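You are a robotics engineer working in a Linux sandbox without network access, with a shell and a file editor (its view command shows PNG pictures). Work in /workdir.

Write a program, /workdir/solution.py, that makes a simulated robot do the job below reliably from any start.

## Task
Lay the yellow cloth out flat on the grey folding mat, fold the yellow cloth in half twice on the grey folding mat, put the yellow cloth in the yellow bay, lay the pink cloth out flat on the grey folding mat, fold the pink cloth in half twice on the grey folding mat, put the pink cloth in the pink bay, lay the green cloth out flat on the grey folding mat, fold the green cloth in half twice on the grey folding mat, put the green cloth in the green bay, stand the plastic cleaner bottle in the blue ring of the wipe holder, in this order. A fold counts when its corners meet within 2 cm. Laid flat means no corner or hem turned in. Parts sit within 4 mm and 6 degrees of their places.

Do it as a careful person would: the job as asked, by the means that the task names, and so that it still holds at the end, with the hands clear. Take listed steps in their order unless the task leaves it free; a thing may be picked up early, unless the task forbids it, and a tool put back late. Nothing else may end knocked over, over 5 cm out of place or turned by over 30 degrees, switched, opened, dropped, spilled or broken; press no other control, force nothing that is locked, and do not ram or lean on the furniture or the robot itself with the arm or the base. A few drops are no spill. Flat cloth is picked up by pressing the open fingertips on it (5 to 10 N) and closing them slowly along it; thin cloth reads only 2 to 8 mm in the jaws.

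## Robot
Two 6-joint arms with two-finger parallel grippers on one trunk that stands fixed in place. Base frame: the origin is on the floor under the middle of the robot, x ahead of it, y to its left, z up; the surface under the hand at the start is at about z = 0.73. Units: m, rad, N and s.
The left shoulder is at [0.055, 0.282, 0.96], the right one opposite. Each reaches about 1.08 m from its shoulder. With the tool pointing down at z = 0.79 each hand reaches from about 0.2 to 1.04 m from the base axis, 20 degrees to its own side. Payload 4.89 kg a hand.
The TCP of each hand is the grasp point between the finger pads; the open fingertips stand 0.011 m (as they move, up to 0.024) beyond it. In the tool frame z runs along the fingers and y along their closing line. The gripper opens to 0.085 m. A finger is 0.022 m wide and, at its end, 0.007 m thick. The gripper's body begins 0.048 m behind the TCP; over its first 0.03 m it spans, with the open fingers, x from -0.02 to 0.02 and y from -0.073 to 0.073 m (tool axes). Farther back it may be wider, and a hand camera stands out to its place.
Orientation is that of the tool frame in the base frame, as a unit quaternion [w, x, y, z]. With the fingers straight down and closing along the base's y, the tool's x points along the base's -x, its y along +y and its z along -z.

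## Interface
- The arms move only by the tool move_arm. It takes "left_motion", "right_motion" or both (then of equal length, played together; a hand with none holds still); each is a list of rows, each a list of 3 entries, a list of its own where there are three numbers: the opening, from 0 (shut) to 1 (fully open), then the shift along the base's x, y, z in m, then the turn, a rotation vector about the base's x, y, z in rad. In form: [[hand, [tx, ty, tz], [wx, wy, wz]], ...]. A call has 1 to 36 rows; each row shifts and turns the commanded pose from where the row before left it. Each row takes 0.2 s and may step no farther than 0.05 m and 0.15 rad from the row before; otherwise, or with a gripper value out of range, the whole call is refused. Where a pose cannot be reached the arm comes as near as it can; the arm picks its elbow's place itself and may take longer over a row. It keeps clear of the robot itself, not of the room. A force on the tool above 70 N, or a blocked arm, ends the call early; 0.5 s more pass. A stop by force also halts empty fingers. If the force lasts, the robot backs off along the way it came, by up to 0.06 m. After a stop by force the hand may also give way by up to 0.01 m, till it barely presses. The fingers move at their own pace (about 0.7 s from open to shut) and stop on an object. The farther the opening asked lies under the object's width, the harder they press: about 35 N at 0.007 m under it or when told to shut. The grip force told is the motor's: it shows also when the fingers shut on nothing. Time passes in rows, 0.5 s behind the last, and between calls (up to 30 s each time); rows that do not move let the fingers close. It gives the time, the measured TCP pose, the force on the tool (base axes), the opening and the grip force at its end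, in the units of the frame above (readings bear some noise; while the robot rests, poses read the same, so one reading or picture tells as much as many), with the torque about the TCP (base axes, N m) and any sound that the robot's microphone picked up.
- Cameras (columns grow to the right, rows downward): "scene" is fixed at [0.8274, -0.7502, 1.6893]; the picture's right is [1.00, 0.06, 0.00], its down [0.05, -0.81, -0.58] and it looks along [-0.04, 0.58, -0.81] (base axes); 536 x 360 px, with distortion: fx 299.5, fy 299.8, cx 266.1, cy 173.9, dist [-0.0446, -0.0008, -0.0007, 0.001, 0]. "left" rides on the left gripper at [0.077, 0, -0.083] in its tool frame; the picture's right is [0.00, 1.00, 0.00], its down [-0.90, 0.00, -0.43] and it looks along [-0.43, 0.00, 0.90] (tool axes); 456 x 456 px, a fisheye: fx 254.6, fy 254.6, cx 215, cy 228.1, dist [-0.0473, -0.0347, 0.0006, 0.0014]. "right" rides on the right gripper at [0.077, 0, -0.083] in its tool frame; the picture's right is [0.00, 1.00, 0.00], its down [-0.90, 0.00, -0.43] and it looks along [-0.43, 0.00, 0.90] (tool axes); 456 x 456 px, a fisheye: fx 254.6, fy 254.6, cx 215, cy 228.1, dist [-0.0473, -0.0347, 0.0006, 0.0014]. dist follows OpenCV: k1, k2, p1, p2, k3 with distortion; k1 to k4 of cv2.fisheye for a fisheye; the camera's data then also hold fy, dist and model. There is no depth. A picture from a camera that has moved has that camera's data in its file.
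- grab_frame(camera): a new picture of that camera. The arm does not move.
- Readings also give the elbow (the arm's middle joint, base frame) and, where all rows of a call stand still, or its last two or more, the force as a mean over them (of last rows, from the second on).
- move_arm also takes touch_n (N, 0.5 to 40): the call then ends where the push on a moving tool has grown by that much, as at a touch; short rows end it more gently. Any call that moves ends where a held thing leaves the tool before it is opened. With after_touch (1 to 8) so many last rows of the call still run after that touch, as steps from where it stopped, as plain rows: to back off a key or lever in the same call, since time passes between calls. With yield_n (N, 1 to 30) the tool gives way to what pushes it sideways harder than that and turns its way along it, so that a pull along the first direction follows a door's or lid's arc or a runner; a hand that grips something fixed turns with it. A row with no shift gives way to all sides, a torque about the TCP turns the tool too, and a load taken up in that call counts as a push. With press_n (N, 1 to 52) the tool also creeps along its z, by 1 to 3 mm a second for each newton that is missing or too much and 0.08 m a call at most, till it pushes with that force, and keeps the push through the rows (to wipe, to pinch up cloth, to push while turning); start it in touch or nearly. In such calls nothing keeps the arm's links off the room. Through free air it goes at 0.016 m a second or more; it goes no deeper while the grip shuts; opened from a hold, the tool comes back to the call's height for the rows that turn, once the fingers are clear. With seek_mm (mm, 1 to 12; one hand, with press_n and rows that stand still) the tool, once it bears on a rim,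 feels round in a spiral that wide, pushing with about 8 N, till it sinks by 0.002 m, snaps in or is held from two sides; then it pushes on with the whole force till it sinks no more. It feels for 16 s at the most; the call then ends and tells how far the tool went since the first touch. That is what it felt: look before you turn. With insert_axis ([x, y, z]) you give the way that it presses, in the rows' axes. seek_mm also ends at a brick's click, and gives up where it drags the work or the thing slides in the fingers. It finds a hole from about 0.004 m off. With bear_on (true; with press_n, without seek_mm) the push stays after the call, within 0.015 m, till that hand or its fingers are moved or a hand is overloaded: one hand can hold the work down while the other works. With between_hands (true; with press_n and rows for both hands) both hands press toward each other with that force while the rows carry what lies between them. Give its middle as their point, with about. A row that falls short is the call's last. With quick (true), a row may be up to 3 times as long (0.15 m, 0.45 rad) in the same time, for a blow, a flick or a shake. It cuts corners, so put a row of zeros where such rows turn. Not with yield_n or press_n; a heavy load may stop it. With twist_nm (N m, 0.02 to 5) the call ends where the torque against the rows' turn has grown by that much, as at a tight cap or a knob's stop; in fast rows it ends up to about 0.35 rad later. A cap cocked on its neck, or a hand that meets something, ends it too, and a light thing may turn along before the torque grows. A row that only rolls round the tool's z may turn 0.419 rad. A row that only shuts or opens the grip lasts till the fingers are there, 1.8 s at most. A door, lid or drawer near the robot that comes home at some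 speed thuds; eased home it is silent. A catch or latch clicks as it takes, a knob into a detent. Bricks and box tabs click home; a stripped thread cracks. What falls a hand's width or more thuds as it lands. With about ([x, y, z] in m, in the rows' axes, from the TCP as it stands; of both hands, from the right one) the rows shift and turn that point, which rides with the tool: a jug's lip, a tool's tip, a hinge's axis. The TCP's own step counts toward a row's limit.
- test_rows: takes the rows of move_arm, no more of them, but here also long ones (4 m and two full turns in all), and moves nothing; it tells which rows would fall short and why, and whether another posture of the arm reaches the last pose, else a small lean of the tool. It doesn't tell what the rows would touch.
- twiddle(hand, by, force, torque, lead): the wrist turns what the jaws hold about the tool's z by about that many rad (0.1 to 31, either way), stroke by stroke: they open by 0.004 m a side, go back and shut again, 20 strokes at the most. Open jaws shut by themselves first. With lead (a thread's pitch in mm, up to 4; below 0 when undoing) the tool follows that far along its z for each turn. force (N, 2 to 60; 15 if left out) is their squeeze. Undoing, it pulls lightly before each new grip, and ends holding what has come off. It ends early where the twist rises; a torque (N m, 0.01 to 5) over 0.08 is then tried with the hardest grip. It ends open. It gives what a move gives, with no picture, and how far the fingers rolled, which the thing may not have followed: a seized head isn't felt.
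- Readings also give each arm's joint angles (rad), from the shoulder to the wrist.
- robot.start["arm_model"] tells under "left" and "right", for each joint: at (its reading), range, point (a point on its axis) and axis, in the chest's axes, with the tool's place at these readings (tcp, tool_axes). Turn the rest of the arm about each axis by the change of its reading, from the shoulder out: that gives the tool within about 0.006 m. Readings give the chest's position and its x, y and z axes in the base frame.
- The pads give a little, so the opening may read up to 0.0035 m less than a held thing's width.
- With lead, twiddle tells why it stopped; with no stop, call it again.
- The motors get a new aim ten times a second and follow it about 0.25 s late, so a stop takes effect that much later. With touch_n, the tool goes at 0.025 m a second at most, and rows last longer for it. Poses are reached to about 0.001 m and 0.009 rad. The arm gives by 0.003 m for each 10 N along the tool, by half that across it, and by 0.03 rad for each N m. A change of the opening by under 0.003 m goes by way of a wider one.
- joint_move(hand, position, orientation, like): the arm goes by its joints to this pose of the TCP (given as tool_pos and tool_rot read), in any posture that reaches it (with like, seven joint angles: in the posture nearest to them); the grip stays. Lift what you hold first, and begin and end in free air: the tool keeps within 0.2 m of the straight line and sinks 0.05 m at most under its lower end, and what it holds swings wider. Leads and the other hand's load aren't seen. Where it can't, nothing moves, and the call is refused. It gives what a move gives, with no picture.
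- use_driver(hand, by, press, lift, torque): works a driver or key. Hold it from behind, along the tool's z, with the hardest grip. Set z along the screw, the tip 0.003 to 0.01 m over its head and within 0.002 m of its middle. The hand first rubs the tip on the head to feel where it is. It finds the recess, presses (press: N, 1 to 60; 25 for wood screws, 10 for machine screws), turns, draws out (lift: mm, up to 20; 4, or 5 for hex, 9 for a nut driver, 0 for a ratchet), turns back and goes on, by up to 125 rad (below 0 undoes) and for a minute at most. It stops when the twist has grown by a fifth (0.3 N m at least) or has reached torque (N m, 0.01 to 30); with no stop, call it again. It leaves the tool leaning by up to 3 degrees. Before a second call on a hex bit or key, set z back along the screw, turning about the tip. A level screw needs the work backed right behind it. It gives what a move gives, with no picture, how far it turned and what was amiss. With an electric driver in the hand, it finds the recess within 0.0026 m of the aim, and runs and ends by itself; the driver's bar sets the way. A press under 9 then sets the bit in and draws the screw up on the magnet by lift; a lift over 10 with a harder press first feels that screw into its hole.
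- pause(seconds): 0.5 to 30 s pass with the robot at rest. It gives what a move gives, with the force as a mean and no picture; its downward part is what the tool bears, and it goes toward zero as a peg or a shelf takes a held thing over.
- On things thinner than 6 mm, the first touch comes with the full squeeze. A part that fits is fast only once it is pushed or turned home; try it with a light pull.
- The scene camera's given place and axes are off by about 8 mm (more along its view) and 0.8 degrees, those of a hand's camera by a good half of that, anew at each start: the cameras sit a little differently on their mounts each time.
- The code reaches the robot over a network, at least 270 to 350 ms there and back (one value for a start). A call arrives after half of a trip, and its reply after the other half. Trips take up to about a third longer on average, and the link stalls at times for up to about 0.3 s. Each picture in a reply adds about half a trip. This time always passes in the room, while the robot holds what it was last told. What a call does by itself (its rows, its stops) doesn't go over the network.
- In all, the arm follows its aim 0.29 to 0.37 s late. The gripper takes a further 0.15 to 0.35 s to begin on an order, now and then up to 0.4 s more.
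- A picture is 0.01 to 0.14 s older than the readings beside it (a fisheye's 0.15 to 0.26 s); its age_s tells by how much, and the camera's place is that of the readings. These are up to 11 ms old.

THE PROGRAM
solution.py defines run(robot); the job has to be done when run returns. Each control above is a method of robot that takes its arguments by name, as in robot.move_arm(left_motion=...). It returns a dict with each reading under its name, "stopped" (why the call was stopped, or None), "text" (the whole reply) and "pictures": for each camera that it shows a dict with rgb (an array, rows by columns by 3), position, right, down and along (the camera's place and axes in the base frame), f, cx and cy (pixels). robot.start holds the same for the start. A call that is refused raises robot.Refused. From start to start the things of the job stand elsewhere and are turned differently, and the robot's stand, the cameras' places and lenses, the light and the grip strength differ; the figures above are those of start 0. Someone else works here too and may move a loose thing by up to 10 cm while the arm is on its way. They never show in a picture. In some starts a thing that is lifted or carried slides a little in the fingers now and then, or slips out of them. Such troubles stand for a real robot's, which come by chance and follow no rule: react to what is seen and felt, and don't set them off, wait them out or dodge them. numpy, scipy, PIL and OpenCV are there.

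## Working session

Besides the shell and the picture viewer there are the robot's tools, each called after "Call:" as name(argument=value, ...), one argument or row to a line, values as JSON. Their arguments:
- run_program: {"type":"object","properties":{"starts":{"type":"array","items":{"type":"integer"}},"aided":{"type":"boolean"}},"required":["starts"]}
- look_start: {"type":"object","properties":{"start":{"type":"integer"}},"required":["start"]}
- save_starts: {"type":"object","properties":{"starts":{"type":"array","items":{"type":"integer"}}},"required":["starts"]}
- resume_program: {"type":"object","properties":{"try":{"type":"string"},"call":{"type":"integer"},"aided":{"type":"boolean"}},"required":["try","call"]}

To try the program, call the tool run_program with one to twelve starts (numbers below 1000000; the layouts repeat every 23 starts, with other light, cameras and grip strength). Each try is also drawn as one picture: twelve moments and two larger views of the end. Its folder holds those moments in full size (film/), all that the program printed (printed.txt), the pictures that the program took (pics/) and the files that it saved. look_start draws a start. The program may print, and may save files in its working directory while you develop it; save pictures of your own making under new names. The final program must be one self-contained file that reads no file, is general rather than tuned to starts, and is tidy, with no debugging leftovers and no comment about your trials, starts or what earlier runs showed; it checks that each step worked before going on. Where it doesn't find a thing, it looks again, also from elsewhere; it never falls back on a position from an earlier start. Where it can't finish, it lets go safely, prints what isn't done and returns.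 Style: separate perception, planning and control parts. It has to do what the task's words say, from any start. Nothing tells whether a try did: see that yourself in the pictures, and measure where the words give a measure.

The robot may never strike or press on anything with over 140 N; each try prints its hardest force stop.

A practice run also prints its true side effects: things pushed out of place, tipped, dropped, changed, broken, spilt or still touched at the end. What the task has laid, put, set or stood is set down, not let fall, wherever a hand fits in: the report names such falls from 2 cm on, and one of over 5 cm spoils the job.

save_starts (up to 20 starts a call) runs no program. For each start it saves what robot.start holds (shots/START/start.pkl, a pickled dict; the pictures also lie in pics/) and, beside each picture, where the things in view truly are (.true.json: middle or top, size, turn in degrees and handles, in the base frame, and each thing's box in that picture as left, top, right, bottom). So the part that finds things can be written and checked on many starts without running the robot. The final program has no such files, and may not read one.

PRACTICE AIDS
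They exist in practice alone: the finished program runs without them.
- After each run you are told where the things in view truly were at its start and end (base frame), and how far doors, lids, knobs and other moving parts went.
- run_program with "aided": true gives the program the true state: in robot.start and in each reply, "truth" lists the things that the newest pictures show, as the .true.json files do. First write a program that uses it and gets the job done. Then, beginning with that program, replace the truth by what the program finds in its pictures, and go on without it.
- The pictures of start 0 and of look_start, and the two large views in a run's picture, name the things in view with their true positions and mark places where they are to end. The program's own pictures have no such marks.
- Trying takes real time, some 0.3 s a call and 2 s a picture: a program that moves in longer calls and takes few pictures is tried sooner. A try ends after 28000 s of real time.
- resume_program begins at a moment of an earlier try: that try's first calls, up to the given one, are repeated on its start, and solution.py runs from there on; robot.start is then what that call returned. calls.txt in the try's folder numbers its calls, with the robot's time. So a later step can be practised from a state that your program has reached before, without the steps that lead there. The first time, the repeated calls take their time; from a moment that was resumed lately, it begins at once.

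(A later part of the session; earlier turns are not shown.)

```bash
cd /workdir && cat src/2_perception.py
```

```text
# ======================================================================================
# Perception
# ======================================================================================

# Hue, its tolerance (degrees) and the least saturation of each colour.
COLOURS = {"yellow": (47, 17, 0.38), "pink": (338, 24, 0.2), "green": (138, 35, 0.24),
           "blue": (212, 22, 0.4), "orange": (14, 14, 0.55)}


class View:
    """One picture with its camera model; mount is the camera's shift and turn in its own axes."""

    def __init__(self, camera, picture, mount=np.zeros(6)):
        self.camera = camera
        self.rgb = np.asarray(picture["rgb"])
        self.fisheye = picture.get("model") == "fisheye"
        self.focal = np.array([picture["f"], picture.get("fy", picture["f"])])
        self.centre = np.array([picture["cx"], picture["cy"]])
        self.dist = np.array(picture.get("dist", np.zeros(5)), float)
        self.given_place = np.array(picture["position"], float)
        self.given_axes = Rotation.from_matrix([picture["right"], picture["down"], picture["along"]]).as_matrix()
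        self.correct(mount)

    def correct(self, mount):
        self.place = self.given_place + mount[:3] @ self.given_axes
        self.axes = Rotation.from_rotvec(mount[3:]).as_matrix().T @ self.given_axes

    def project(self, points):
        x, y, z = np.moveaxis((np.asarray(points, float) - self.place) @ self.axes.T, -1, 0)
        k = self.dist
        if self.fisheye:
            r = np.maximum(np.hypot(x, y), 1e-9)
            angle = np.arctan2(r, z)
            t = np.minimum(angle, 1.25) ** 2
            scale = angle * (1 + t * (k[0] + t * (k[1] + t * (k[2] + t * k[3])))) / r
            u, v = x * scale, y * scale
        else:
            x, y = x / np.maximum(z, 1e-3), y / np.maximum(z, 1e-3)
            t = np.minimum(x * x + y * y, 2.5)
            scale = 1 + t * (k[0] + t * (k[1] + t * k[4]))
            u = x * scale + 2 * k[2] * x * y + k[3] * (t + 2 * x * x)
            v = y * scale + k[2] * (t + 2 * y * y) + 2 * k[3] * x * y
        return np.stack([u, v], -1) * self.focal + self.centre

    def rays(self, pixels):
        pixels = np.asarray(pixels, float).reshape(-1, 1, 2)
        matrix = np.array([[self.focal[0], 0, self.centre[0]], [0, self.focal[1], self.centre[1]], [0, 0, 1]])
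        undistort = cv2.fisheye.undistortPoints if self.fisheye else cv2.undistortPoints
        flat = undistort(pixels, matrix, self.dist)[:, 0]
        return unit(np.c_[flat, np.ones(len(flat))] @ self.axes)

    def on_plane(self, pixels, z):
        rays = self.rays(pixels)
        return (self.place + rays * ((z - self.place[2]) / rays[:, 2])[:, None])[:, :2]


class Grid:
    """A top view of part of the table: rows run along -x, columns along -y."""

    def __init__(self, centre, half, step):
        half = np.broadcast_to(half, 2)
        self.step = step
        self.corner = np.asarray(centre[:2], float) + half
        self.shape = tuple(int(round(2 * h / step)) for h in half)

    def xy(self, pixels):
        return self.corner - np.asarray(pixels, float)[..., ::-1] * self.step

    def pixels(self, xy):
        return ((self.corner - np.asarray(xy, float)) / self.step)[..., ::-1]

    def warp(self, view, z, cell=8):
        """The picture as it would look from above if all that it shows lay at height z."""
        rows, cols = (n // cell + 3 for n in self.shape)
        xy = self.xy(np.moveaxis(np.indices((rows, cols))[::-1], 0, -1) * cell - (cell + 1) / 2)
        coarse = view.project(np.dstack([xy, np.full((rows, cols), z)])).astype(np.float32)
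        fine = cv2.resize(coarse, None, fx=cell, fy=cell)[cell:cell + self.shape[0], cell:cell + self.shape[1]]
        return cv2.remap(view.rgb, np.ascontiguousarray(fine), None, cv2.INTER_LINEAR).astype(np.float32)

    def fill(self, mask, square, value, margin=0.0):
        reach = square.side / 2 + margin
        corners = [square.point(a * reach, b * reach) for a, b in ((1, 1), (1, -1), (-1, -1), (-1, 1))]
        cv2.fillPoly(mask, [np.round(self.pixels(corners)).astype(np.int32)], value)


def sample(image, pixels):
    return cv2.remap(image, np.asarray(pixels, np.float32), None, cv2.INTER_LINEAR)


def balanced(image):
    """The picture with the colour cast of its greys taken out, scaled to 0..1."""
    few = image[::5, ::5].reshape(-1, 3).astype(np.float32)
    grey = few[(few.min(1) > 40) & (few.max(1) < 245) & (np.ptp(few, axis=1) < 0.2 * few.max(1))]
    gain = 1 / np.median(grey / grey.mean(1, keepdims=True), axis=0) if len(grey) > 50 else np.ones(3)
    return (image * (gain / 255).astype(np.float32)).astype(np.float32)


def colour_mask(image, colour):
    """Where a balanced picture has this colour; a blurred border is cut halfway."""
    hue, tolerance, saturation = COLOURS[colour]
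    h, s, v = cv2.split(cv2.cvtColor(cv2.GaussianBlur(image, (0, 0), 0.8), cv2.COLOR_RGB2HSV))
    loose = (np.abs(wrap(h - hue, 360)) < tolerance) & (v > 0.07)
    core = loose & (s > saturation)
    if core.sum() < 20:
        return core.astype(np.uint8)
    chroma = s * v
    mask = loose & ((chroma > 0.5 * np.median(chroma[core])) | (s > 0.8 * np.median(s[core])))
    return mask.astype(np.uint8) & cv2.dilate(core.astype(np.uint8), np.ones((5, 5)))


def blobs(mask):
    """The outer contours of a mask, the largest first."""
    return sorted(cv2.findContours(mask, cv2.RETR_EXTERNAL, cv2.CHAIN_APPROX_NONE)[0],
                  key=cv2.contourArea, reverse=True)


def area_of(polygon):
    return cross(polygon, np.roll(polygon, -1, 0)).sum() / 2


def outline_of(mask, grid):
    """The border of the largest blob: smoothed, counterclockwise, a point each millimetre."""
    found = blobs(mask)
    if not found or cv2.contourArea(found[0]) * grid.step ** 2 < 0.002:
        return None
    points = grid.xy(found[0][:, 0])
    points = sum(w * np.roll(points, k, 0) for k, w in zip(range(-2, 3), (1, 2, 3, 2, 1))) / 9
    points = points if area_of(points) > 0 else points[::-1]
    closed = np.vstack([points, points[:1]])
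    run = np.r_[0, np.cumsum(norm(np.diff(closed, axis=0)))]
    even = np.linspace(0, run[-1], int(run[-1] / 0.001), endpoint=False)
    points = np.c_[np.interp(even, run, closed[:, 0]), np.interp(even, run, closed[:, 1])]
    along = unit(np.roll(points, -2, 0) - np.roll(points, 2, 0))
    return points + 0.5 * grid.step * np.c_[along[:, 1], -along[:, 0]]


def fit_line(points):
    """A point on the line through the points, and its direction from the first toward the last."""
    x, y, px, py = cv2.fitLine((points * 1000).astype(np.float32), cv2.DIST_HUBER, 1.0, 0.01, 0.01).ravel()
    direction = np.array([x, y], float)
    return np.array([px, py], float) / 1000, direction * (1 if direction @ (points[-1] - points[0]) > 0 else -1)


def meet(line, other):
    (p, d), (q, e) = line, other
    return p + d * cross(q - p, e) / (cross(d, e) or 1e-9)


def triangulate(places, rays):
    """The point nearest to all the rays, and its greatest distance from one of them."""
    across = [np.eye(3) - np.outer(ray, ray) for ray in rays]
    point = np.linalg.lstsq(sum(across), sum(m @ p for m, p in zip(across, places)), rcond=None)[0]
    return point, max(norm(m @ (point - p)) for m, p in zip(across, places))


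# ---------------------------------------------------------------- the mat and the cameras

def find_mat(view):
    """The large plain light square on the table, roughly."""
    grid = Grid([0.85, 0.0], [0.35, 0.6], 0.003)
    top = cv2.GaussianBlur(grid.warp(view, TABLE_Z), (0, 0), 0.8)
    grey = top.mean(2)
    plain = np.ptp(top, axis=2) < 0.22 * grey
    best, best_fill = None, 0.85
    for level in range(70, 220, 15):
        mask = cv2.morphologyEx((plain & (grey > level)).astype(np.uint8), cv2.MORPH_OPEN, np.ones((9, 9)))
        for contour in blobs(mask):
            box = grid.xy(cv2.boxPoints(cv2.minAreaRect(contour)))
            sides = norm(box[1:3] - box[:2])
            fill = cv2.contourArea(contour) * grid.step ** 2 / max(sides.max(), 1e-3) ** 2
            if 1.05 * CLOTH_SIDE < sides.min() and sides.max() < 1.8 * CLOTH_SIDE and fill > best_fill:
                best = Square(box.mean(0), wrap(bearing(box[1] - box[0]), np.pi / 2), sides.mean(), TABLE_Z)
                best_fill = fill
    return best


def mat_edge_pixels(view, mat, span):
    """Pixels where the light mat meets the dark table, and the number of the side that each lies on."""
    grey = view.rgb.astype(np.float32).mean(2)
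    chroma = np.ptp(view.rgb, axis=2).astype(np.float32)
    across = np.arange(-span, span, 0.0005)
    pixels, sides = [], []
    for side, normal in enumerate(mat.normals()):
        feet = mat.centre + mat.side * (normal / 2 + np.outer(np.linspace(-0.46, 0.46, 24), perp(normal)))
        xy = feet[:, None] + across[:, None] * normal
        scan = view.project(np.dstack([xy, np.full(xy.shape[:2], mat.z)]))
        level, tint = sample(grey, scan), sample(chroma, scan)
        drop = -cv2.Sobel(cv2.GaussianBlur(level, (13, 1), 2.0), cv2.CV_32F, 1, 0, ksize=1)
        for i, j in enumerate(drop.argmax(1)):
            if not 9 <= j < len(across) - 9:
                continue
            inner, outer = level[i, j - 9], level[i, j + 9]
            if 0.25 * inner < outer < 0.75 * inner and tint[i, j - 9:j + 9].max() < 0.22 * inner:
                before, peak, after = drop[i, j - 1:j + 2]
                shift = 0.5 * (before - after) / min(before - 2 * peak + after, -1e-6)
                pixels.append(scan[i, j] + shift * (scan[i, j + 1] - scan[i, j]))
                sides.append(side)
    return np.reshape(pixels, (-1, 2)), np.array(sides, int)


def calibrate(views, mat):
    """Fits the mat (at its known height) and the hand cameras' mounts to the mat's edges in the views."""
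    guess = np.r_[mat.centre, mat.yaw, mat.side, np.zeros(12)]
    doubt = np.r_[np.ones(4), ([0.004] * 3 + [0.007] * 3) * 2]

    def apply(x):
        mounts = {"left": x[4:10], "right": x[10:]}
        for view in views:
            view.correct(mounts[view.camera])
        return Square(x[:2], x[2], x[3], mat.z), mounts

    def misfit(x, edges):
        square = apply(x)[0]
        parts = [(x - guess) / doubt]
        for view, (pixels, sides) in zip(views, edges):
            if len(sides):
                out = ((view.on_plane(pixels, mat.z) - square.centre) * square.normals()[sides]).sum(1)
                parts.append((out - square.side / 2) / 0.001)
        return np.concatenate(parts)

    x = guess
    for span in (0.024, 0.009):
        square = apply(x)[0]
        edges = [mat_edge_pixels(view, square, span) for view in views]
        x = least_squares(misfit, x, args=(edges,), loss="cauchy", f_scale=100 * span, x_scale=0.003, max_nfev=15).x
    return apply(x)


# ---------------------------------------------------------------- cloth

@dataclass
class Tip:
    """A point where a cloth's outline turns sharply outward."""
    xy: np.ndarray
    legs: np.ndarray        # the directions in which the outline leaves it
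    angle: float            # between the legs
    straight: float         # how far both legs run straight
    height: float = 0.0     # above the surface

    @property
    def outward(self):
        return -unit(self.legs.sum(0))

    @property
    def cornerness(self):
        """0..1: how much it looks like a real corner of the cloth lying flat."""
        square = bell(self.angle - np.pi / 2, 0.3)
        return square * min(self.straight / 0.04, 1) * (0.3 + 0.7 * bell(max(self.height, 0), 0.012))


def find_tips(outline):
    ahead, behind = np.roll(outline, -10, 0) - outline, outline - np.roll(outline, 10, 0)
    turn = wrap(bearing(ahead) - bearing(behind))
    peaks = (turn > 0.5) & (turn >= np.max([np.roll(turn, k) for k in range(-9, 10)], axis=0))
    tips = []
    for i in np.flatnonzero(peaks):
        lines, straight = [], []
        for way in (1, -1):
            leg = outline[(i + way * np.arange(4, 70)) % len(outline)]
            point, direction = fit_line(leg[:19])
            strays = np.abs(cross(leg - point, direction)) > 0.001 + 0.08 * norm(leg - leg[0])
            lines.append((point, direction))
            straight.append(0.001 * (4 + np.argmax(np.r_[strays, True])))
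        legs = np.array([direction for _, direction in lines])
        apex = meet(*lines)
        sharp = norm(apex - outline[i]) < 0.0045
        tips.append(Tip(apex if sharp else outline[i], legs, np.arccos(np.clip(legs[0] @ legs[1], -1, 1)),
                        min(straight) * (1 if sharp else 0.4)))
    return tips


def pair_tips(views, tip_sets, z):
    """The tips that both views show, placed in space."""
    matches = []
    for (i, a), (j, b) in product(*map(enumerate, tip_sets)):
        if norm(a.xy - b.xy) < 0.04 and a.outward @ b.outward > 0.6:
            rays = [unit(at(tip.xy, z) - view.place) for tip, view in zip((a, b), views)]
            point, miss = triangulate([view.place for view in views], rays)
            if miss < 0.003 and -0.007 < point[2] - z < 0.05:
                matches.append((miss + 0.1 * abs(point[2] - z), i, j, point))
    tips, used = [], set()
    for _, i, j, point in sorted(matches, key=lambda match: match[0]):
        if not used & {(0, i), (1, j)}:
            used |= {(0, i), (1, j)}
            a, b = tip_sets[0][i], tip_sets[1][j]
            angle = max(a.angle, b.angle, key=lambda value: abs(value - np.pi / 2))
            tips.append(Tip(point[:2], unit(a.legs + b.legs), (a.angle + b.angle + angle) / 3,
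                            (a.straight + b.straight) / 2, point[2] - z))
    return tips


@dataclass
class Quad:
    """Four straight sides fitted to an outline."""
    corners: np.ndarray     # counterclockwise
    gaps: np.ndarray        # from each corner to the outline
    stray: float            # the outline's greatest distance from the sides

    @property
    def centre(self):
        return self.corners.mean(0)

    @property
    def sides(self):
        return norm(np.roll(self.corners, -1, 0) - self.corners)

    @property
    def middles(self):
        return (np.roll(self.corners, -1, 0) + self.corners) / 2

    @property
    def normals(self):
        along = unit(np.roll(self.corners, -1, 0) - self.corners)
        return np.c_[along[:, 1], -along[:, 0]]

    @property
    def skew(self):
        return np.abs((self.normals * np.roll(self.normals, 1, 0)).sum(1)).max()


def fit_quad(outline):
    box = cv2.boxPoints(cv2.minAreaRect((outline * 1000).astype(np.float32))).astype(float) / 1000
    quad = Quad(box if area_of(box) > 0 else box[::-1], np.zeros(4), 0.0)
    for _ in range(2):
        lines = []
        nearest = (outline @ quad.normals.T - (quad.middles * quad.normals).sum(1)).argmax(1)
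        for k in range(4):
            along = (outline - quad.middles[k]) @ perp(quad.normals[k])
            points = outline[(nearest == k) & (np.abs(along) < 0.42 * quad.sides[k])]
            lines.append(fit_line(points) if len(points) > 20 else (quad.middles[k], perp(quad.normals[k])))
        quad.corners = np.array([meet(lines[k - 1], lines[k]) for k in range(4)])
    quad.gaps = norm(outline[:, None] - quad.corners).min(0)
    quad.stray = np.abs((outline @ quad.normals.T - (quad.middles * quad.normals).sum(1)).max(1)).max()
    return quad


@dataclass
class Cloth:
    """A cloth as seen from above."""
    outline: np.ndarray
    tips: list
    z: float                # of the surface under it
    others: np.ndarray      # points of the other cloths nearby

    def __post_init__(self):
        self.area = area_of(self.outline)
        moments = cv2.moments((self.outline * 1000).astype(np.float32))
        self.centre = np.array([moments["m10"], moments["m01"]]) / moments["m00"] / 1000
        self.quad = fit_quad(self.outline)

    def depth(self, xy):
        """How far a point lies inside the outline."""
        contour = (self.outline * 1000).astype(np.float32)
        return cv2.pointPolygonTest(contour, tuple(float(v) * 1000 for v in xy), True) / 1000

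    def room(self, xy):
        """How far a point is from the other cloths."""
        return norm(self.others - xy).min() if len(self.others) else 1.0


def find_cloth(views, colour, grid, z, hidden=()):
    """The cloth of this colour in two views; the squares in hidden are left out of the search."""
    allowed = np.ones(grid.shape, np.uint8)
    for square in hidden:
        grid.fill(allowed, square, 0, 0.012)
    tops = [balanced(grid.warp(view, z + CLOTH_THICKNESS)) for view in views]
    masks = [cv2.morphologyEx(colour_mask(top, colour), cv2.MORPH_CLOSE, np.ones((3, 3))) & allowed for top in tops]
    both = outline_of(masks[0] & masks[1], grid)
    if both is None:
        return None
    tips = pair_tips(views, [find_tips(outline_of(mask, grid)) for mask in masks], z + CLOTH_THICKNESS)
    for tip in find_tips(both):
        if all(norm(tip.xy - known.xy) > 0.015 for known in tips):
            tips.append(replace(tip, straight=0.5 * tip.straight, height=0.01))
    others = []
    for other in set(CLOTHS) - {colour}:
        mask = colour_mask(np.ascontiguousarray(tops[0][::4, ::4]), other) & allowed[::4, ::4]
        others.extend(grid.xy(4 * np.argwhere(cv2.morphologyEx(mask, cv2.MORPH_OPEN, np.ones((3, 3))))[:, ::-1]))
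    return Cloth(both, tips, z, np.reshape(others, (-1, 2)))
```

```bash
cd /workdir && cat dev/base.py dev/xcommon.py
```

```text
import time, pickle
import cv2
import numpy as np
from scipy.optimize import least_squares
from scipy.spatial.transform import Rotation

HANDS = ("left", "right")
SIDE = {"left": 1.0, "right": -1.0}
UP = np.array([0.0, 0.0, 1.0])
FULL_GAP = 0.085
LOGF = None
def log(*a):
    global LOGF
    if LOGF is None: LOGF = open('log.txt', 'w')
    print(*[np.round(x, 4).tolist() if isinstance(x, np.ndarray) else round(float(x), 4) if isinstance(x, (float, np.floating)) else x for x in a], file=LOGF, flush=True)

def unit(v):
    v = np.asarray(v, float)
    return v / max(np.linalg.norm(v), 1e-12)
def heading(a): return np.array([np.cos(a), np.sin(a)])
def bearing(v): return np.arctan2(v[1], v[0])
def wrap(a, period=2 * np.pi): return (a + period / 2) % period - period / 2
def perp(v): return np.array([-v[1], v[0]])
def at(xy, z): return np.array([xy[0], xy[1], z])
def cross2(a, b): return a[..., 0] * b[..., 1] - a[..., 1] * b[..., 0]
DOWN = Rotation.from_rotvec([0, np.pi, 0])
def upright(yaw=0.0, lean=(0.0, 0.0)):
    """Tool pointing down, turned by yaw; its tip then swung toward the horizontal vector lean by |lean| rad."""
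    return Rotation.from_rotvec([lean[1], -lean[0], 0]) * Rotation.from_rotvec([0, 0, yaw]) * DOWN

class View:
    def __init__(self, pic, mount=None):
        self.rgb = np.asarray(pic["rgb"])
        self.fisheye = pic.get("model") == "fisheye"
        self.focal = np.array([pic["f"], pic.get("fy", pic["f"])])
        self.centre = np.array([pic["cx"], pic["cy"]])
        self.dist = np.array(pic.get("dist", np.zeros(5)), float)
        self.given_place = np.array(pic["position"], float)
        self.given_axes = Rotation.from_matrix([pic["right"], pic["down"], pic["along"]]).as_matrix()
        self.correct(np.zeros(6) if mount is None else mount)
    def correct(self, mount):
        self.place = self.given_place + mount[:3] @ self.given_axes
        self.axes = Rotation.from_rotvec(mount[3:]).as_matrix().T @ self.given_axes
    def project(self, points):
        c = (np.asarray(points, float) - self.place) @ self.axes.T
        x, y, z = c[..., 0], c[..., 1], c[..., 2]
        k = self.dist
        if self.fisheye:
            r = np.maximum(np.hypot(x, y), 1e-9)
            t = np.arctan2(r, z); t2 = np.minimum(t, 1.25) ** 2
            s = t * (1 + t2 * (k[0] + t2 * (k[1] + t2 * (k[2] + t2 * k[3])))) / r
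            u, v = x * s, y * s
        else:
            z = np.maximum(z, 1e-6); x, y = x / z, y / z
            r2 = np.minimum(x * x + y * y, 2.5)
            s = 1 + r2 * (k[0] + r2 * (k[1] + r2 * k[4]))
            u = x * s + 2 * k[2] * x * y + k[3] * (r2 + 2 * x * x)
            v = y * s + k[2] * (r2 + 2 * y * y) + 2 * k[3] * x * y
        return np.stack([u, v], -1) * self.focal + self.centre
    def rays(self, pixels):
        p = np.asarray(pixels, float).reshape(-1, 1, 2)
        K = np.array([[self.focal[0], 0, self.centre[0]], [0, self.focal[1], self.centre[1]], [0, 0, 1]])
        n = (cv2.fisheye.undistortPoints(p, K, self.dist[:4]) if self.fisheye else cv2.undistortPoints(p, K, self.dist))[:, 0]
        d = np.c_[n, np.ones(len(n))] @ self.axes
        return d / np.linalg.norm(d, axis=1, keepdims=True)
    def on_plane(self, pixels, z):
        d = self.rays(pixels)
        return (self.place + d * ((z - self.place[2]) / d[:, 2])[:, None])[:, :2]

class Grid:
    """A top view of the table: rows run along -x, columns along -y."""
    def __init__(self, centre, half, step=0.001):
        self.step = step; self.top = np.asarray(centre[:2], float) + half
        self.shape = tuple(int(round(2 * h / step)) for h in np.broadcast_to(half, 2))
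    def xy(self, px): return self.top - np.asarray(px, float)[..., ::-1] * self.step
    def px(self, xy): return ((self.top - np.asarray(xy, float)[..., :2]) / self.step)[..., ::-1]
    def warp(self, view, z, image=None):
        r, c = np.indices(self.shape)
        P = np.stack([self.top[0] - r * self.step, self.top[1] - c * self.step, np.full(self.shape, z)], -1)
        m = view.project(P).astype(np.float32)
        return cv2.remap(view.rgb if image is None else image, m, None, cv2.INTER_CUBIC if image is None else cv2.INTER_LINEAR)

HUES = {"yellow": (46, 16), "pink": (338, 22), "green": (138, 32), "blue": (212, 22), "orange": (14, 12)}
def colour_mask(rgb, colour):
    hsv = cv2.cvtColor(rgb.astype(np.float32) / 255, cv2.COLOR_RGB2HSV)
    hue, width = HUES[colour]
    sat = {"yellow": 0.45, "pink": 0.24, "green": 0.28, "blue": 0.45, "orange": 0.6}[colour]
    return ((np.abs(wrap(hsv[..., 0] - hue, 360)) < width) & (hsv[..., 1] > sat) & (hsv[..., 2] > 0.1)).astype(np.uint8)

def resample(poly, step):
    p = np.vstack([poly, poly[:1]]); s = np.r_[0, np.cumsum(np.linalg.norm(np.diff(p, axis=0), axis=1))]
    t = np.linspace(0, s[-1], max(int(s[-1] / step), 8), endpoint=False)
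    return np.c_[np.interp(t, s, p[:, 0]), np.interp(t, s, p[:, 1])]

def outline_of(mask, grid):
    cs, _ = cv2.findContours(mask, cv2.RETR_EXTERNAL, cv2.CHAIN_APPROX_NONE)
    if not cs: return None
    p = resample(grid.xy(max(cs, key=cv2.contourArea)[:, 0]), 0.001)
    return p if cross2(p, np.roll(p, -1, 0)).sum() > 0 else p[::-1]

# ---- arm
def reach_margin(hand, pos, rot):
    z = rot.apply([0, 0, 1])
    w = np.asarray(pos) - 0.242 * z - [0.06, 0.42 * SIDE[hand], 0.96]
    phi = bearing(w) + SIDE[hand] * np.arcsin(0.134 / max(np.hypot(w[0], w[1]), 0.14))
    lateral = at(perp(heading(phi)), 0)
    w = w - 0.1 * unit(np.cross(z, lateral))
    return 0.817 - np.hypot(w[:2] @ heading(phi), w[2])

def arm_heading(hand, xy):
    w = np.asarray(xy[:2]) - [0.06, 0.42 * SIDE[hand]]
    return bearing(w) + SIDE[hand] * np.arcsin(0.134 / max(np.hypot(*w), 0.14))

def leaned(hand, pos, yaw, margin=0.012, lean=(0, 0), along=None):
    d = heading(arm_heading(hand, pos)) if along is None else along
    for t in np.arange(0, 1.2, 0.02):
        rot = upright(yaw, np.asarray(lean) + t * d)
        if reach_margin(hand, pos, rot) >= margin: break
    return rot

def tip_length(gap):
    """How far the fingertips stand beyond the TCP."""
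    return 0.024 - 0.013 * (gap / FULL_GAP) ** 2.5

class Arms:
    def __init__(self, robot):
        self.robot = robot; self.state = robot.start; self.pos, self.rot, self.gap = {}, {}, {}
        self.n = 0; self.t0 = time.time()
        for h in HANDS:
            self.sync(h); self.gap[h] = 0.0 if self.state[h + "_finger_force"] > 5 else min(self.state[h + "_finger_gap"], FULL_GAP)
    def sync(self, h):
        q = self.state[h + "_tool_rot"]
        self.pos[h] = np.array(self.state[h + "_tool_pos"], float); self.rot[h] = Rotation.from_quat([*q[1:], q[0]])
    def call(self, rows, **kw):
        r = self.state = self.robot.move_arm(**{h + "_motion": v for h, v in rows.items()}, **kw)
        extra = [l for l in r['text'].split('\n') if not l.startswith(('left_', 'right_', 'chest', 'time_s', 'left joints', 'right joints', 'truth'))]
        log('t', r['time_s'], 'real', int(time.time() - self.t0), 'rows', len(next(iter(rows.values()))), kw, extra)
        for h in rows: log('    ', h, r[h + '_tool_pos'], 'err', np.array(r[h + '_tool_pos']) - self.pos[h], 'F', r[h + '_ft_force'], 'gap', r[h + '_finger_gap'], r[h + '_finger_force'])
        return r
    def go(self, *stages, **kw):
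        """Each stage: {hand: (pos, rot, gap)}, 'step': metres per row, 'rows': least rows."""
        hands = [h for h in HANDS if any(h in s for s in stages)]
        rows = {h: [] for h in hands}
        big = 3 if kw.get('quick') else 1
        for s in stages:
            n, legs = s.get("rows", 1), {}
            for h in hands:
                pos, rot, gap = (*s.get(h, ()), None, None, None)[:3]
                pos = self.pos[h] if pos is None else np.asarray(pos, float)
                rot = self.rot[h] if rot is None else rot
                legs[h] = pos - self.pos[h], (rot * self.rot[h].inv()).as_rotvec()
                n = max(n, np.ceil(np.linalg.norm(legs[h][0]) / s.get("step", 0.048 * big)), np.ceil(np.linalg.norm(legs[h][1]) / (0.145 * big)))
                self.pos[h], self.rot[h] = pos, rot
                if gap is not None: self.gap[h] = gap
            for h, (shift, turn) in legs.items():
                rows[h] += [[float(min(self.gap[h] / FULL_GAP, 1)), (shift / n).tolist(), (turn / n).tolist()]] * int(n)
        for i in range(0, len(rows[hands[0]]), 36):
            r = self.call({h: v[i:i + 36] for h, v in rows.items()}, **kw)
            if r["stopped"]: break
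        for h in hands:
            if r["stopped"] or "press_n" in kw or np.linalg.norm(self.pos[h] - r[h + "_tool_pos"]) > 0.012:
                self.sync(h)
                if "press_n" in kw: self.pos[h][2] -= 0.0003 * r[h + '_ft_force'][2]
        return r
    def look(self, cam, tag='', mount=None):
        r = self.robot.grab_frame(camera=cam); self.n += 1
        pickle.dump({'pic': r['pictures'][cam], 'truth': r.get('truth'), 'r': {k: v for k, v in self.state.items() if k not in ('pictures', 'truth')}}, open('f%03d_%s_%s.pkl' % (self.n, cam, tag), 'wb'))
        log('look', self.n, cam, tag)
        self.truth = r.get('truth')
        return View(r['pictures'][cam], mount)

MAT=np.array([0.795,-0.055]); Z=0.733
GRID=Grid(MAT+[0,0.05],np.array([0.25,0.28]))
def get_mounts(run):
    import glob,os
    fs=sorted(glob.glob(run+'/f00[1-4]*.pkl'))
    V=[(os.path.basename(f).split('_')[1],View(pickle.load(open(f,'rb'))['pic'])) for f in fs]
    return calibrate(V,Square(MAT,0,0.33,Z),0.0003)[1]
def watch(a):
    return {'left':(at(MAT+[0.0,0.11],0.98),upright(0),FULL_GAP),'right':(at(MAT+[0.02,-0.11],0.98),upright(0),FULL_GAP)}
def see(a,col,tag):
    ms=[]
    for h in HANDS:
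        v=a.look(h,tag,MOUNT[h]); im=GRID.warp(v,Z+0.002); m=colour_mask(im,col); m[:,int(GRID.px([0,-0.235])[0]):]=0; ms.append(m)
    return outline_of(ms[0]&ms[1],GRID)
def rect(o):
    b=cv2.boxPoints(cv2.minAreaRect((o*1000).astype(np.float32))).astype(float)/1000
    c=b.mean(0); yaw=wrap(bearing(b[1]-b[0]),np.pi/2); u=heading(yaw); v=perp(u)
    r=c,u,v,np.ptp(b@u),np.ptp(b@v); log('rect',*r,'area',cross2(o,np.roll(o,-1,0)).sum()/2); return r
def pinch(a,G,gap=0.034,force=6):
    s1={};s2={};s3={}
    for h,(p,u) in G.items():
        yaw=wrap(bearing(u),np.pi) if np.ndim(u) else u; z=Z+tip_length(gap)
        R=leaned(h,at(p,z),yaw,0.006)
        s1[h]=(at(p,z+0.05),leaned(h,at(p,z+0.05),yaw),gap); s2[h]=(at(p,z+0.012),R); s3[h]=(at(p,z+0.003),R)
    a.go(s1,s2,s3)
    a.go({**{h:() for h in G},'rows':2},{h:(None,None,0) for h in G},press_n=force)
def yaw_of(R): return bearing(-R.apply([1,0,0]))
def leave(a,hs):
    a.go({h:(a.pos[h]+[0,0,0.06],) for h in hs},watch(a))
def lay_path(H,travel,n=7):
    """(share of the travel, fingertip height) pairs."""
    return [(0.0,H+0.012),(0.05,H-0.02)]+[(0.05+(travel-0.05)*t,(H-0.02)*(1-t)**1.15+0.004) for t in np.linspace(0,1,4)[1:]]
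```

```bash
cd /workdir && cat dev/e3.py dev/e4.py dev/guard.py dev/mock.py dev/show.py dev/t_tips.py; ls shots/0 shots/0/pics; ls runs
```

```text
MAT=np.array([0.795,-0.055]); Z=0.733
GRID=Grid(MAT+[0,0.05],np.array([0.25,0.28]))
def watch(a):
    return {'left':(at(MAT+[0.0,0.11],0.98),upright(0),FULL_GAP),'right':(at(MAT+[0.02,-0.11],0.98),upright(0),FULL_GAP)}
def see(a,col,tag):
    ms=[]
    for h in HANDS:
        v=a.look(h,tag); im=GRID.warp(v,Z+0.002); m=colour_mask(im,col); m[:,int(GRID.px([0,-0.235])[0]):]=0; ms.append(m)
    return outline_of(ms[0]&ms[1],GRID)
def grasp_at(o,i,inset=0.016):
    n=len(o); u=unit(unit(o[i]-o[(i+25)%n])+unit(o[i]-o[(i-25)%n]))
    return o[i]-inset*u, u
def pinch(a,G,gap=0.034):
    s1={};s2={};s3={}
    for h,(p,u) in G.items():
        yaw=wrap(bearing(u),np.pi); z=Z+tip_length(gap)
        R=leaned(h,at(p,z),yaw,0.006)
        s1[h]=(at(p,z+0.06),leaned(h,at(p,z+0.06),yaw),gap); s2[h]=(at(p,z+0.012),R); s3[h]=(at(p,z+0.004),R)
    a.go(s1,s2,s3)
    a.go({**{h:() for h in G},'rows':2},*[{h:(None,None,g) for h in G} for g in (gap*0.6,gap*0.25,0)],press_n=6)
def yaw_of(R): return bearing(-R.apply([1,0,0]))
def leave(a,hs):
    a.go({**{h:(None,None,0.035) for h in hs}},{h:(a.pos[h]+[0,0,0.06],) for h in hs},watch(a))
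def trail(a,h,L):
    s=SIDE[h]; p=a.pos[h]; y=yaw_of(a.rot[h])
    tail=MAT+[-0.03,-s*0.13+(0.0 if s>0 else 0.08)]; head=tail+[0,s*(L+0.01)]
    P=[at(p[:2],Z+0.15),at(tail+[-0.02,-s*0.03],Z+L+0.04),at(tail+[0,s*0.03],Z+L-0.02),at(head+[0,-s*0.04],Z+0.05),at(head,Z+0.032)]
    a.go(*[{h:(q,leaned(h,q,y))} for q in P])
def run(robot):
    a=Arms(robot)
    k=int(round(robot.start['pictures']['scene']['f']*10))
    col=['pink','yellow','pink','green','pink','yellow','green'][k%7]; log(col)
    T={t['name']:t for t in robot.start['truth']}
    for yl,yr,dy,z in ((0.9,-0.9,0.16,1.0),(-0.9,0.9,0.12,0.93)):
        a.go({'left':(at(MAT+[-0.06,dy],z),upright(yl)),'right':(at(MAT+[-0.06,-dy],z),upright(yr))},{'left':()},quick=True)
        for h in HANDS: a.look(h,'cal')
    if col=='green':
        c=np.array(T['green cloth']['centre'][:2])+[0,-0.01]
    else: c=np.array(T[col+' cloth']['centre'][:2])
    yaw=arm_heading('left',c); R=leaned('left',at(c,0.82),yaw)
    tip=at(c,0.738); zt=R.apply([0,0,1])
    a.go({'left':(tip-0.1*zt,R,0.04),'right':watch(a)['right']},{'left':(tip-0.035*zt,)},{'left':(tip-0.026*zt,)})
    a.go({'left':(None,None,0)})
    p=a.pos['left'].copy()
    q=p+[-0.02,0,0.12]
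    a.go({'left':(q,leaned('left',q,yaw)),'right':(at(MAT+[-0.1,-0.4],0.98),)},{'left':(at(MAT+[-0.05,0.15],1.0),upright(0))})
    trail(a,'left',0.24); head=a.pos['left'][:2].copy(); leave(a,['left'])
    o=see(a,col,'trail1')
    i=np.argmax(np.linalg.norm(o-head,axis=1)); pinch(a,{'right':grasp_at(o,i)})
    a.go({'left':(at(MAT+[-0.1,0.45],0.98),),'right':(a.pos['right']+[0,0,0.2],leaned('right',a.pos['right']+[0,0,0.2],yaw_of(a.rot['right'])))})
    trail(a,'right',0.33); head=a.pos['right'][:2].copy(); leave(a,['right'])
    o=see(a,col,'trail2')
    for it in range(2):
        if it==0:
            j=np.argmax(np.linalg.norm(o-head,axis=1)); i=np.argmax(np.linalg.norm(o-o[j],axis=1)); u=unit(o[j]-o[i])
            d=np.linalg.norm(o-o[i],axis=1); j=np.argmax(np.abs(cross2(o-o[i],u))*(d>0.2))
        else:
            u=unit(ends['left']-ends['right'])
            j=np.argmin(np.linalg.norm(o-ends['right'],axis=1)); j=np.argmax((o-o.mean(0))@unit(o[j]-o.mean(0)))
            i=np.argmax(np.abs(cross2(o-ends['right'],u))-0.2*np.linalg.norm(o-o[j],axis=1))
        if o[i][1]>o[j][1]: i,j=j,i
        if abs(o[i][1]-o[j][1])<0.08 and o[i][0]<o[j][0]: i,j=j,i
        G={'right':grasp_at(o,i),'left':grasp_at(o,j)}; log(G)
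        pinch(a,G)
        D=np.linalg.norm(G['left'][0]-G['right'][0]); rot=np.pi/2-bearing(G['left'][0]-G['right'][0])
        Y={h:yaw_of(a.rot[h])+rot for h in HANDS}
        def both(x,z,D): return {h:(at([x,MAT[1]+SIDE[h]*D/2],z),leaned(h,at([x,MAT[1]+SIDE[h]*D/2],z),Y[h])) for h in HANDS}
        a.go({h:(a.pos[h]+[-0.01,0,0.1],leaned(h,a.pos[h]+[-0.01,0,0.1],yaw_of(a.rot[h]))) for h in HANDS},both(0.70,Z+0.3,D))
        a.go(both(0.70,Z+0.3,D+0.08),touch_n=2.5)
        D=np.linalg.norm(a.pos['left']-a.pos['right']); log('D',D); a.look('scene','held')
        a.go(both(0.64,Z+0.28,D),both(0.68,Z+0.22,D),both(0.85,Z+0.05,D),both(0.895,Z+0.03,D))
        ends={h:a.pos[h][:2].copy() for h in HANDS}
        leave(a,HANDS); o=see(a,col,'spread%d'%it)
def run(robot):
    a=Arms(robot); col='yellow'
    o=see(a,col,'a'); c,u,v,lu,lv=rect(o)
    cl=o[np.argmax(o@(-u+v))]; cr=o[np.argmax(o@(-u-v))]; e=unit(cl-cr); n=perp(e); L=np.linalg.norm(cl-cr); log('L',L)
    G={'left':(cl-0.024*unit(n+e),n+e),'right':(cr-0.014*n+0.027*e,n)}
    pinch(a,G,0.03)
    for h in HANDS: a.look(h,'pinched')
    D=L-0.017-0.027-0.012
    Y={h:yaw_of(a.rot[h]) for h in HANDS}
    def both(x,z,D): return {h:(at([x,MAT[1]+SIDE[h]*D/2],z),leaned(h,at([x,MAT[1]+SIDE[h]*D/2],z),Y[h])) for h in HANDS}
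    a.go(both(0.72,Z+0.16,D),both(0.85,Z+0.29,D),both(0.95,Z+0.29,D))
    a.go(both(0.95,Z+0.29,D+0.04),touch_n=2.0)
    D=np.linalg.norm(a.pos['left']-a.pos['right']); log('D',D); a.look('scene','held')
    a.go(*[both(0.95-s,Z+0.024+z,D) for s,z in lay_path(0.235,0.27)])
    for h in HANDS: a.look(h,'laid')
    a.go({'left':(),'right':(),'rows':2},{'left':(None,None,0.045),'right':(a.pos['right']-[0,0.012,0],None,0.045)},press_n=3)
    for h in HANDS: a.look(h,'opened')
    leave(a,HANDS)
    o=see(a,col,'flat'); c,u,v,lu,lv=rect(o)
    pinch(a,{h:(c+SIDE[h]*v*(lv/2-0.016),bearing(-SIDE[h]*v)) for h in HANDS},0.034)
    for h in HANDS: a.look(h,'pinched')
    D=lv-0.032
    def both(x,z,lean=0): return {h:(at([x,MAT[1]+SIDE[h]*D/2],z),leaned(h,at([x,MAT[1]+SIDE[h]*D/2],z),-SIDE[h]*np.pi/2,lean=(lean,0))) for h in HANDS}
    a.go(both(c[0],Z+0.145),both(0.68,Z+0.145)); a.look('scene','held')
    P=lay_path(0.108,0.17)
    a.go(*[both(0.68+s,Z+0.024+z) for s,z in P])
    a.go({h:(None,None,0.025) for h in HANDS})
    for h in HANDS: a.look(h,'opened')
    leave(a,HANDS)
    o=see(a,col,'fold1'); c,u,v,lu,lv=rect(o)
    a.go({'left':(at(MAT+[-0.1,0.3],0.98),)})
    pinch(a,{'right':(c,u)},0.05,8); a.look('right','pinched')
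    a.go({'right':(at(c,Z+0.14),)},{'right':(at([0.78,0.04],Z+0.14),)}); a.look('scene','held')
    a.go(*[{'right':(at([0.78,0.04-s],Z+0.024+z),)} for s,z in lay_path(0.10,0.16)])
    a.go({'right':(None,None,0.025)}); a.look('right','opened')
    leave(a,['right'])
    o=see(a,col,'fold2'); c,u,v,lu,lv=rect(o)

_run = run
def run(robot):
    import traceback
    try: _run(robot)
    except Exception as e:
        log(traceback.format_exc()); print('EXC', repr(e)[:100])
"""Kinematic stand-in for the robot: checks row limits and reach, draws a flat world. For smoke tests only."""
import sys, os, pickle, json, runpy, tempfile
import numpy as np, cv2
from scipy.spatial.transform import Rotation as R
sys.path.insert(0,'/workdir/dev')
B=runpy.run_path('/workdir/dev/base.py')
class Refused(Exception): pass
class Mock:
    Refused=Refused
    def __init__(s,k=0):
        s.start=pickle.load(open(f'/workdir/shots/{k}/start.pkl','rb'))
        s.start['truth']=json.load(open(f'/workdir/shots/{k}/pics/000_scene.true.json'))['things']
        s.p={h:np.array(s.start[h+'_tool_pos']) for h in B['HANDS']}
        s.R={h:R.from_quat(np.roll(s.start[h+'_tool_rot'],-1)) for h in B['HANDS']}
        s.g={h:1 for h in B['HANDS']}; s.t=0
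        s.G=B['Grid']([0.9,0],np.array([0.5,0.8]),0.001); s.draw()
    def draw(s,polys=None):
        w=np.full(s.G.shape+(3,),85,np.uint8)
        def poly(P,c): cv2.fillPoly(w,[np.round(s.G.px(np.array(P))).astype(np.int32)],c)
        sq=lambda c,h:np.array(c)+h*np.array([[1,1],[1,-1],[-1,-1],[-1,1]])
        poly(sq([0.795,-0.055],0.165),(175,175,172))
        poly(sq([0.78,-0.055],0.125),getattr(s,'col',(190,160,40)))
        s.w=w
    def reply(s,**kw):
        r=dict(stopped=None,text='',time_s=round(s.t,1),pictures={},truth=s.start['truth'])
        for h in s.p:
            r[h+'_tool_pos']=s.p[h].tolist(); r[h+'_tool_rot']=np.roll(s.R[h].as_quat(),1).tolist()
            r[h+'_ft_force']=r[h+'_mean force']=[0,0,6.0 if 'press_n' in kw else 0]; r[h+'_finger_gap']=max(s.g[h]*0.085,0.0025); r[h+'_finger_force']=30*(s.g[h]==0)
            r[h+'_joint angles']=s.start[h+'_joint angles']
        return r
    def move_arm(s,left_motion=None,right_motion=None,**kw):
        big=3 if kw.get('quick') else 1
        M={h:m for h,m in (('left',left_motion),('right',right_motion)) if m is not None}
        assert len({len(m) for m in M.values()})==1
        json.dumps([M,kw])
        n=len(next(iter(M.values()))); assert 1<=n<=36
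        worst={h:1 for h in M}; near=1
        for i in range(n):
            for h,m in M.items():
                g,d,w=m[i]; assert 0<=g<=1 and np.linalg.norm(d)<=0.05*big and np.linalg.norm(w)<=0.15*big,(m[i])
                s.p[h]=s.p[h]+d; s.R[h]=R.from_rotvec(w)*s.R[h]; s.g[h]=g
                worst[h]=min(worst[h],B['reach_margin'](h,s.p[h],s.R[h]))
            near=min(near,np.linalg.norm(s.p['left']-s.p['right']))
        s.t+=0.2*n+0.9
        for h in M:
            if worst[h]<0.002: print('t',round(s.t,1),'REACH',h,round(worst[h],3),s.p[h].round(3))
        if near<0.12: print('t',round(s.t,1),'NEAR',near)
        return s.reply(**kw)
    def pause(s,seconds): s.t+=seconds; return s.reply()
    def grab_frame(s,camera):
        pic=dict(s.start['pictures'][camera]); s.t+=0.3
        if camera!='scene':
            T=s.R[camera]; pic['position']=s.p[camera]+T.apply([0.077,0,-0.083]); pic['right']=T.apply([0,1,0]); pic['down']=T.apply([-0.903,0,-0.4296]); pic['along']=T.apply([-0.4296,0,0.903])
        v=B['View'](pic); H,W=pic['rgb'].shape[:2]
        uv=np.indices((H,W))[::-1].reshape(2,-1).T
        m=s.G.px(v.on_plane(uv,0.733)).reshape(H,W,2).astype(np.float32)
        pic['rgb']=cv2.remap(s.w,m,None,cv2.INTER_LINEAR)
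        return dict(pictures={camera:pic},truth=s.start['truth'],stopped=None,text='')
if __name__=='__main__':
    d=tempfile.mkdtemp(); os.chdir(d)
    m=Mock(int(sys.argv[1]))
    if len(sys.argv)>2: m.col={'pink':(190,100,130),'green':(60,140,80),'yellow':(190,160,40)}[sys.argv[2]]; m.draw()
    runpy.run_path('/workdir/solution.py')['run'](m); print('t',m.t)
    if os.path.exists('log.txt'):
        L=open('log.txt').read()
        if 'Traceback' in L: print(L[L.index('Traceback'):])
    import shutil; shutil.rmtree(d)
import sys,glob,pickle,re
sys.path.insert(0,'/workdir/dev')
from base import *
from montage import montage
def orthos(d,pat,G,z=0.735):
    out=[]
    for f in sorted(glob.glob(d+'/f*'+pat+'*.pkl')):
        if 'cal' in f or 'scene' in f: continue
        v=View(pickle.load(open(f,'rb'))['pic']); out.append((G.warp(v,z)[...,::-1],f))
    return out
if __name__=='__main__':
    run=sys.argv[1]; pat=sys.argv[2]; step=float(sys.argv[3]); cols=int(sys.argv[4]); ks=sys.argv[5:]
    G=Grid([0.795,-0.045],np.array([0.18,0.21]),step)
    ims=[];lab=[]
    for k in ks:
        for im,f in orthos(f'runs/{run}_start{k}',pat,G): ims.append(im); lab.append(k+' '+f.split('/')[-1][:-4])
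    cv2.imwrite('view/m.png',montage(ims,cols,lab))
import sys,glob,os
sys.path.insert(0,'/workdir/dev'); from montage import montage
os.chdir('/tmp')
exec(open('/workdir/src/1_common.py').read()+open('/workdir/src/2_perception.py').read())
MAT=Square(np.array([0.795,-0.055]),0,0.33,0.733); HOLD=[Square(np.array([0.814,-0.424]),0,0.356,0.735)]
def load(f,m=None):
    c=os.path.basename(f).split('_')[1]; return View(c,pickle.load(open(f,'rb'))['pic'],*([m[c]] if m else []))
ims=[];lab=[]
for k in (1,4,5,6,7,8,10,15):
    d=f'/workdir/runs/006_start{k}'; col=open(d+'/log.txt').readline().strip()
    mat,mo=calibrate([load(f) for f in sorted(glob.glob(d+'/f00[1-4]*.pkl'))],MAT)
    fs=[f for f in sorted(glob.glob(d+'/f0*.pkl'))[4:] if 'scene' not in f]
    for i in range(0,6,2):
        V=[load(f,mo) for f in fs[i:i+2]]; G=Grid(MAT.centre+[0,0.02],[0.22,0.25],0.001)
        t=time.time(); c=find_cloth(V,col,G,0.733,HOLD); t=time.time()-t
        D=Grid(c.centre,[0.16,0.18],0.0012); im=np.ascontiguousarray(D.warp(V[0],0.734).astype(np.uint8)[...,::-1])
        cv2.polylines(im,[np.round(D.pixels(c.outline)).astype(np.int32)],True,(255,255,255),1)
        for tp in c.tips:
            p=np.round(D.pixels(tp.xy)).astype(int); cv2.circle(im,tuple(p.tolist()),2,(255,0,0),-1)
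            if tp.cornerness>0.05 or tp.angle<1.2: cv2.putText(im,'%d %d h%d'%(tp.cornerness*100,np.degrees(tp.angle),tp.height*1000),(int(np.clip(p[0]-35,0,215)),int(p[1]+(16 if p[1]>133 else -8))),0,0.42,(0,0,0),1,cv2.LINE_AA)
        ims.append(im); lab.append('%d A%.3f t%.2f'%(k,c.area,t))
cv2.imwrite('/workdir/view/m.png',montage(ims,6,lab))
shots/0:
pics
start.pkl

shots/0/pics:
000_left.json
000_left.png
000_left.true.json
000_right.json
000_right.png
000_right.true.json
000_scene.json
000_scene.png
000_scene.true.json
003_start0
004_start0
004_start1
004_start2
004_start3
004_start4
004_start6
005_start0
005_start1
005_start10
005_start11
005_start2
005_start3
005_start4
005_start5
005_start6
005_start7
005_start8
005_start9
006_start0
006_start1
006_start10
006_start11
006_start15
006_start2
006_start3
006_start4
006_start5
006_start6
006_start7
006_start8
007_start5
```

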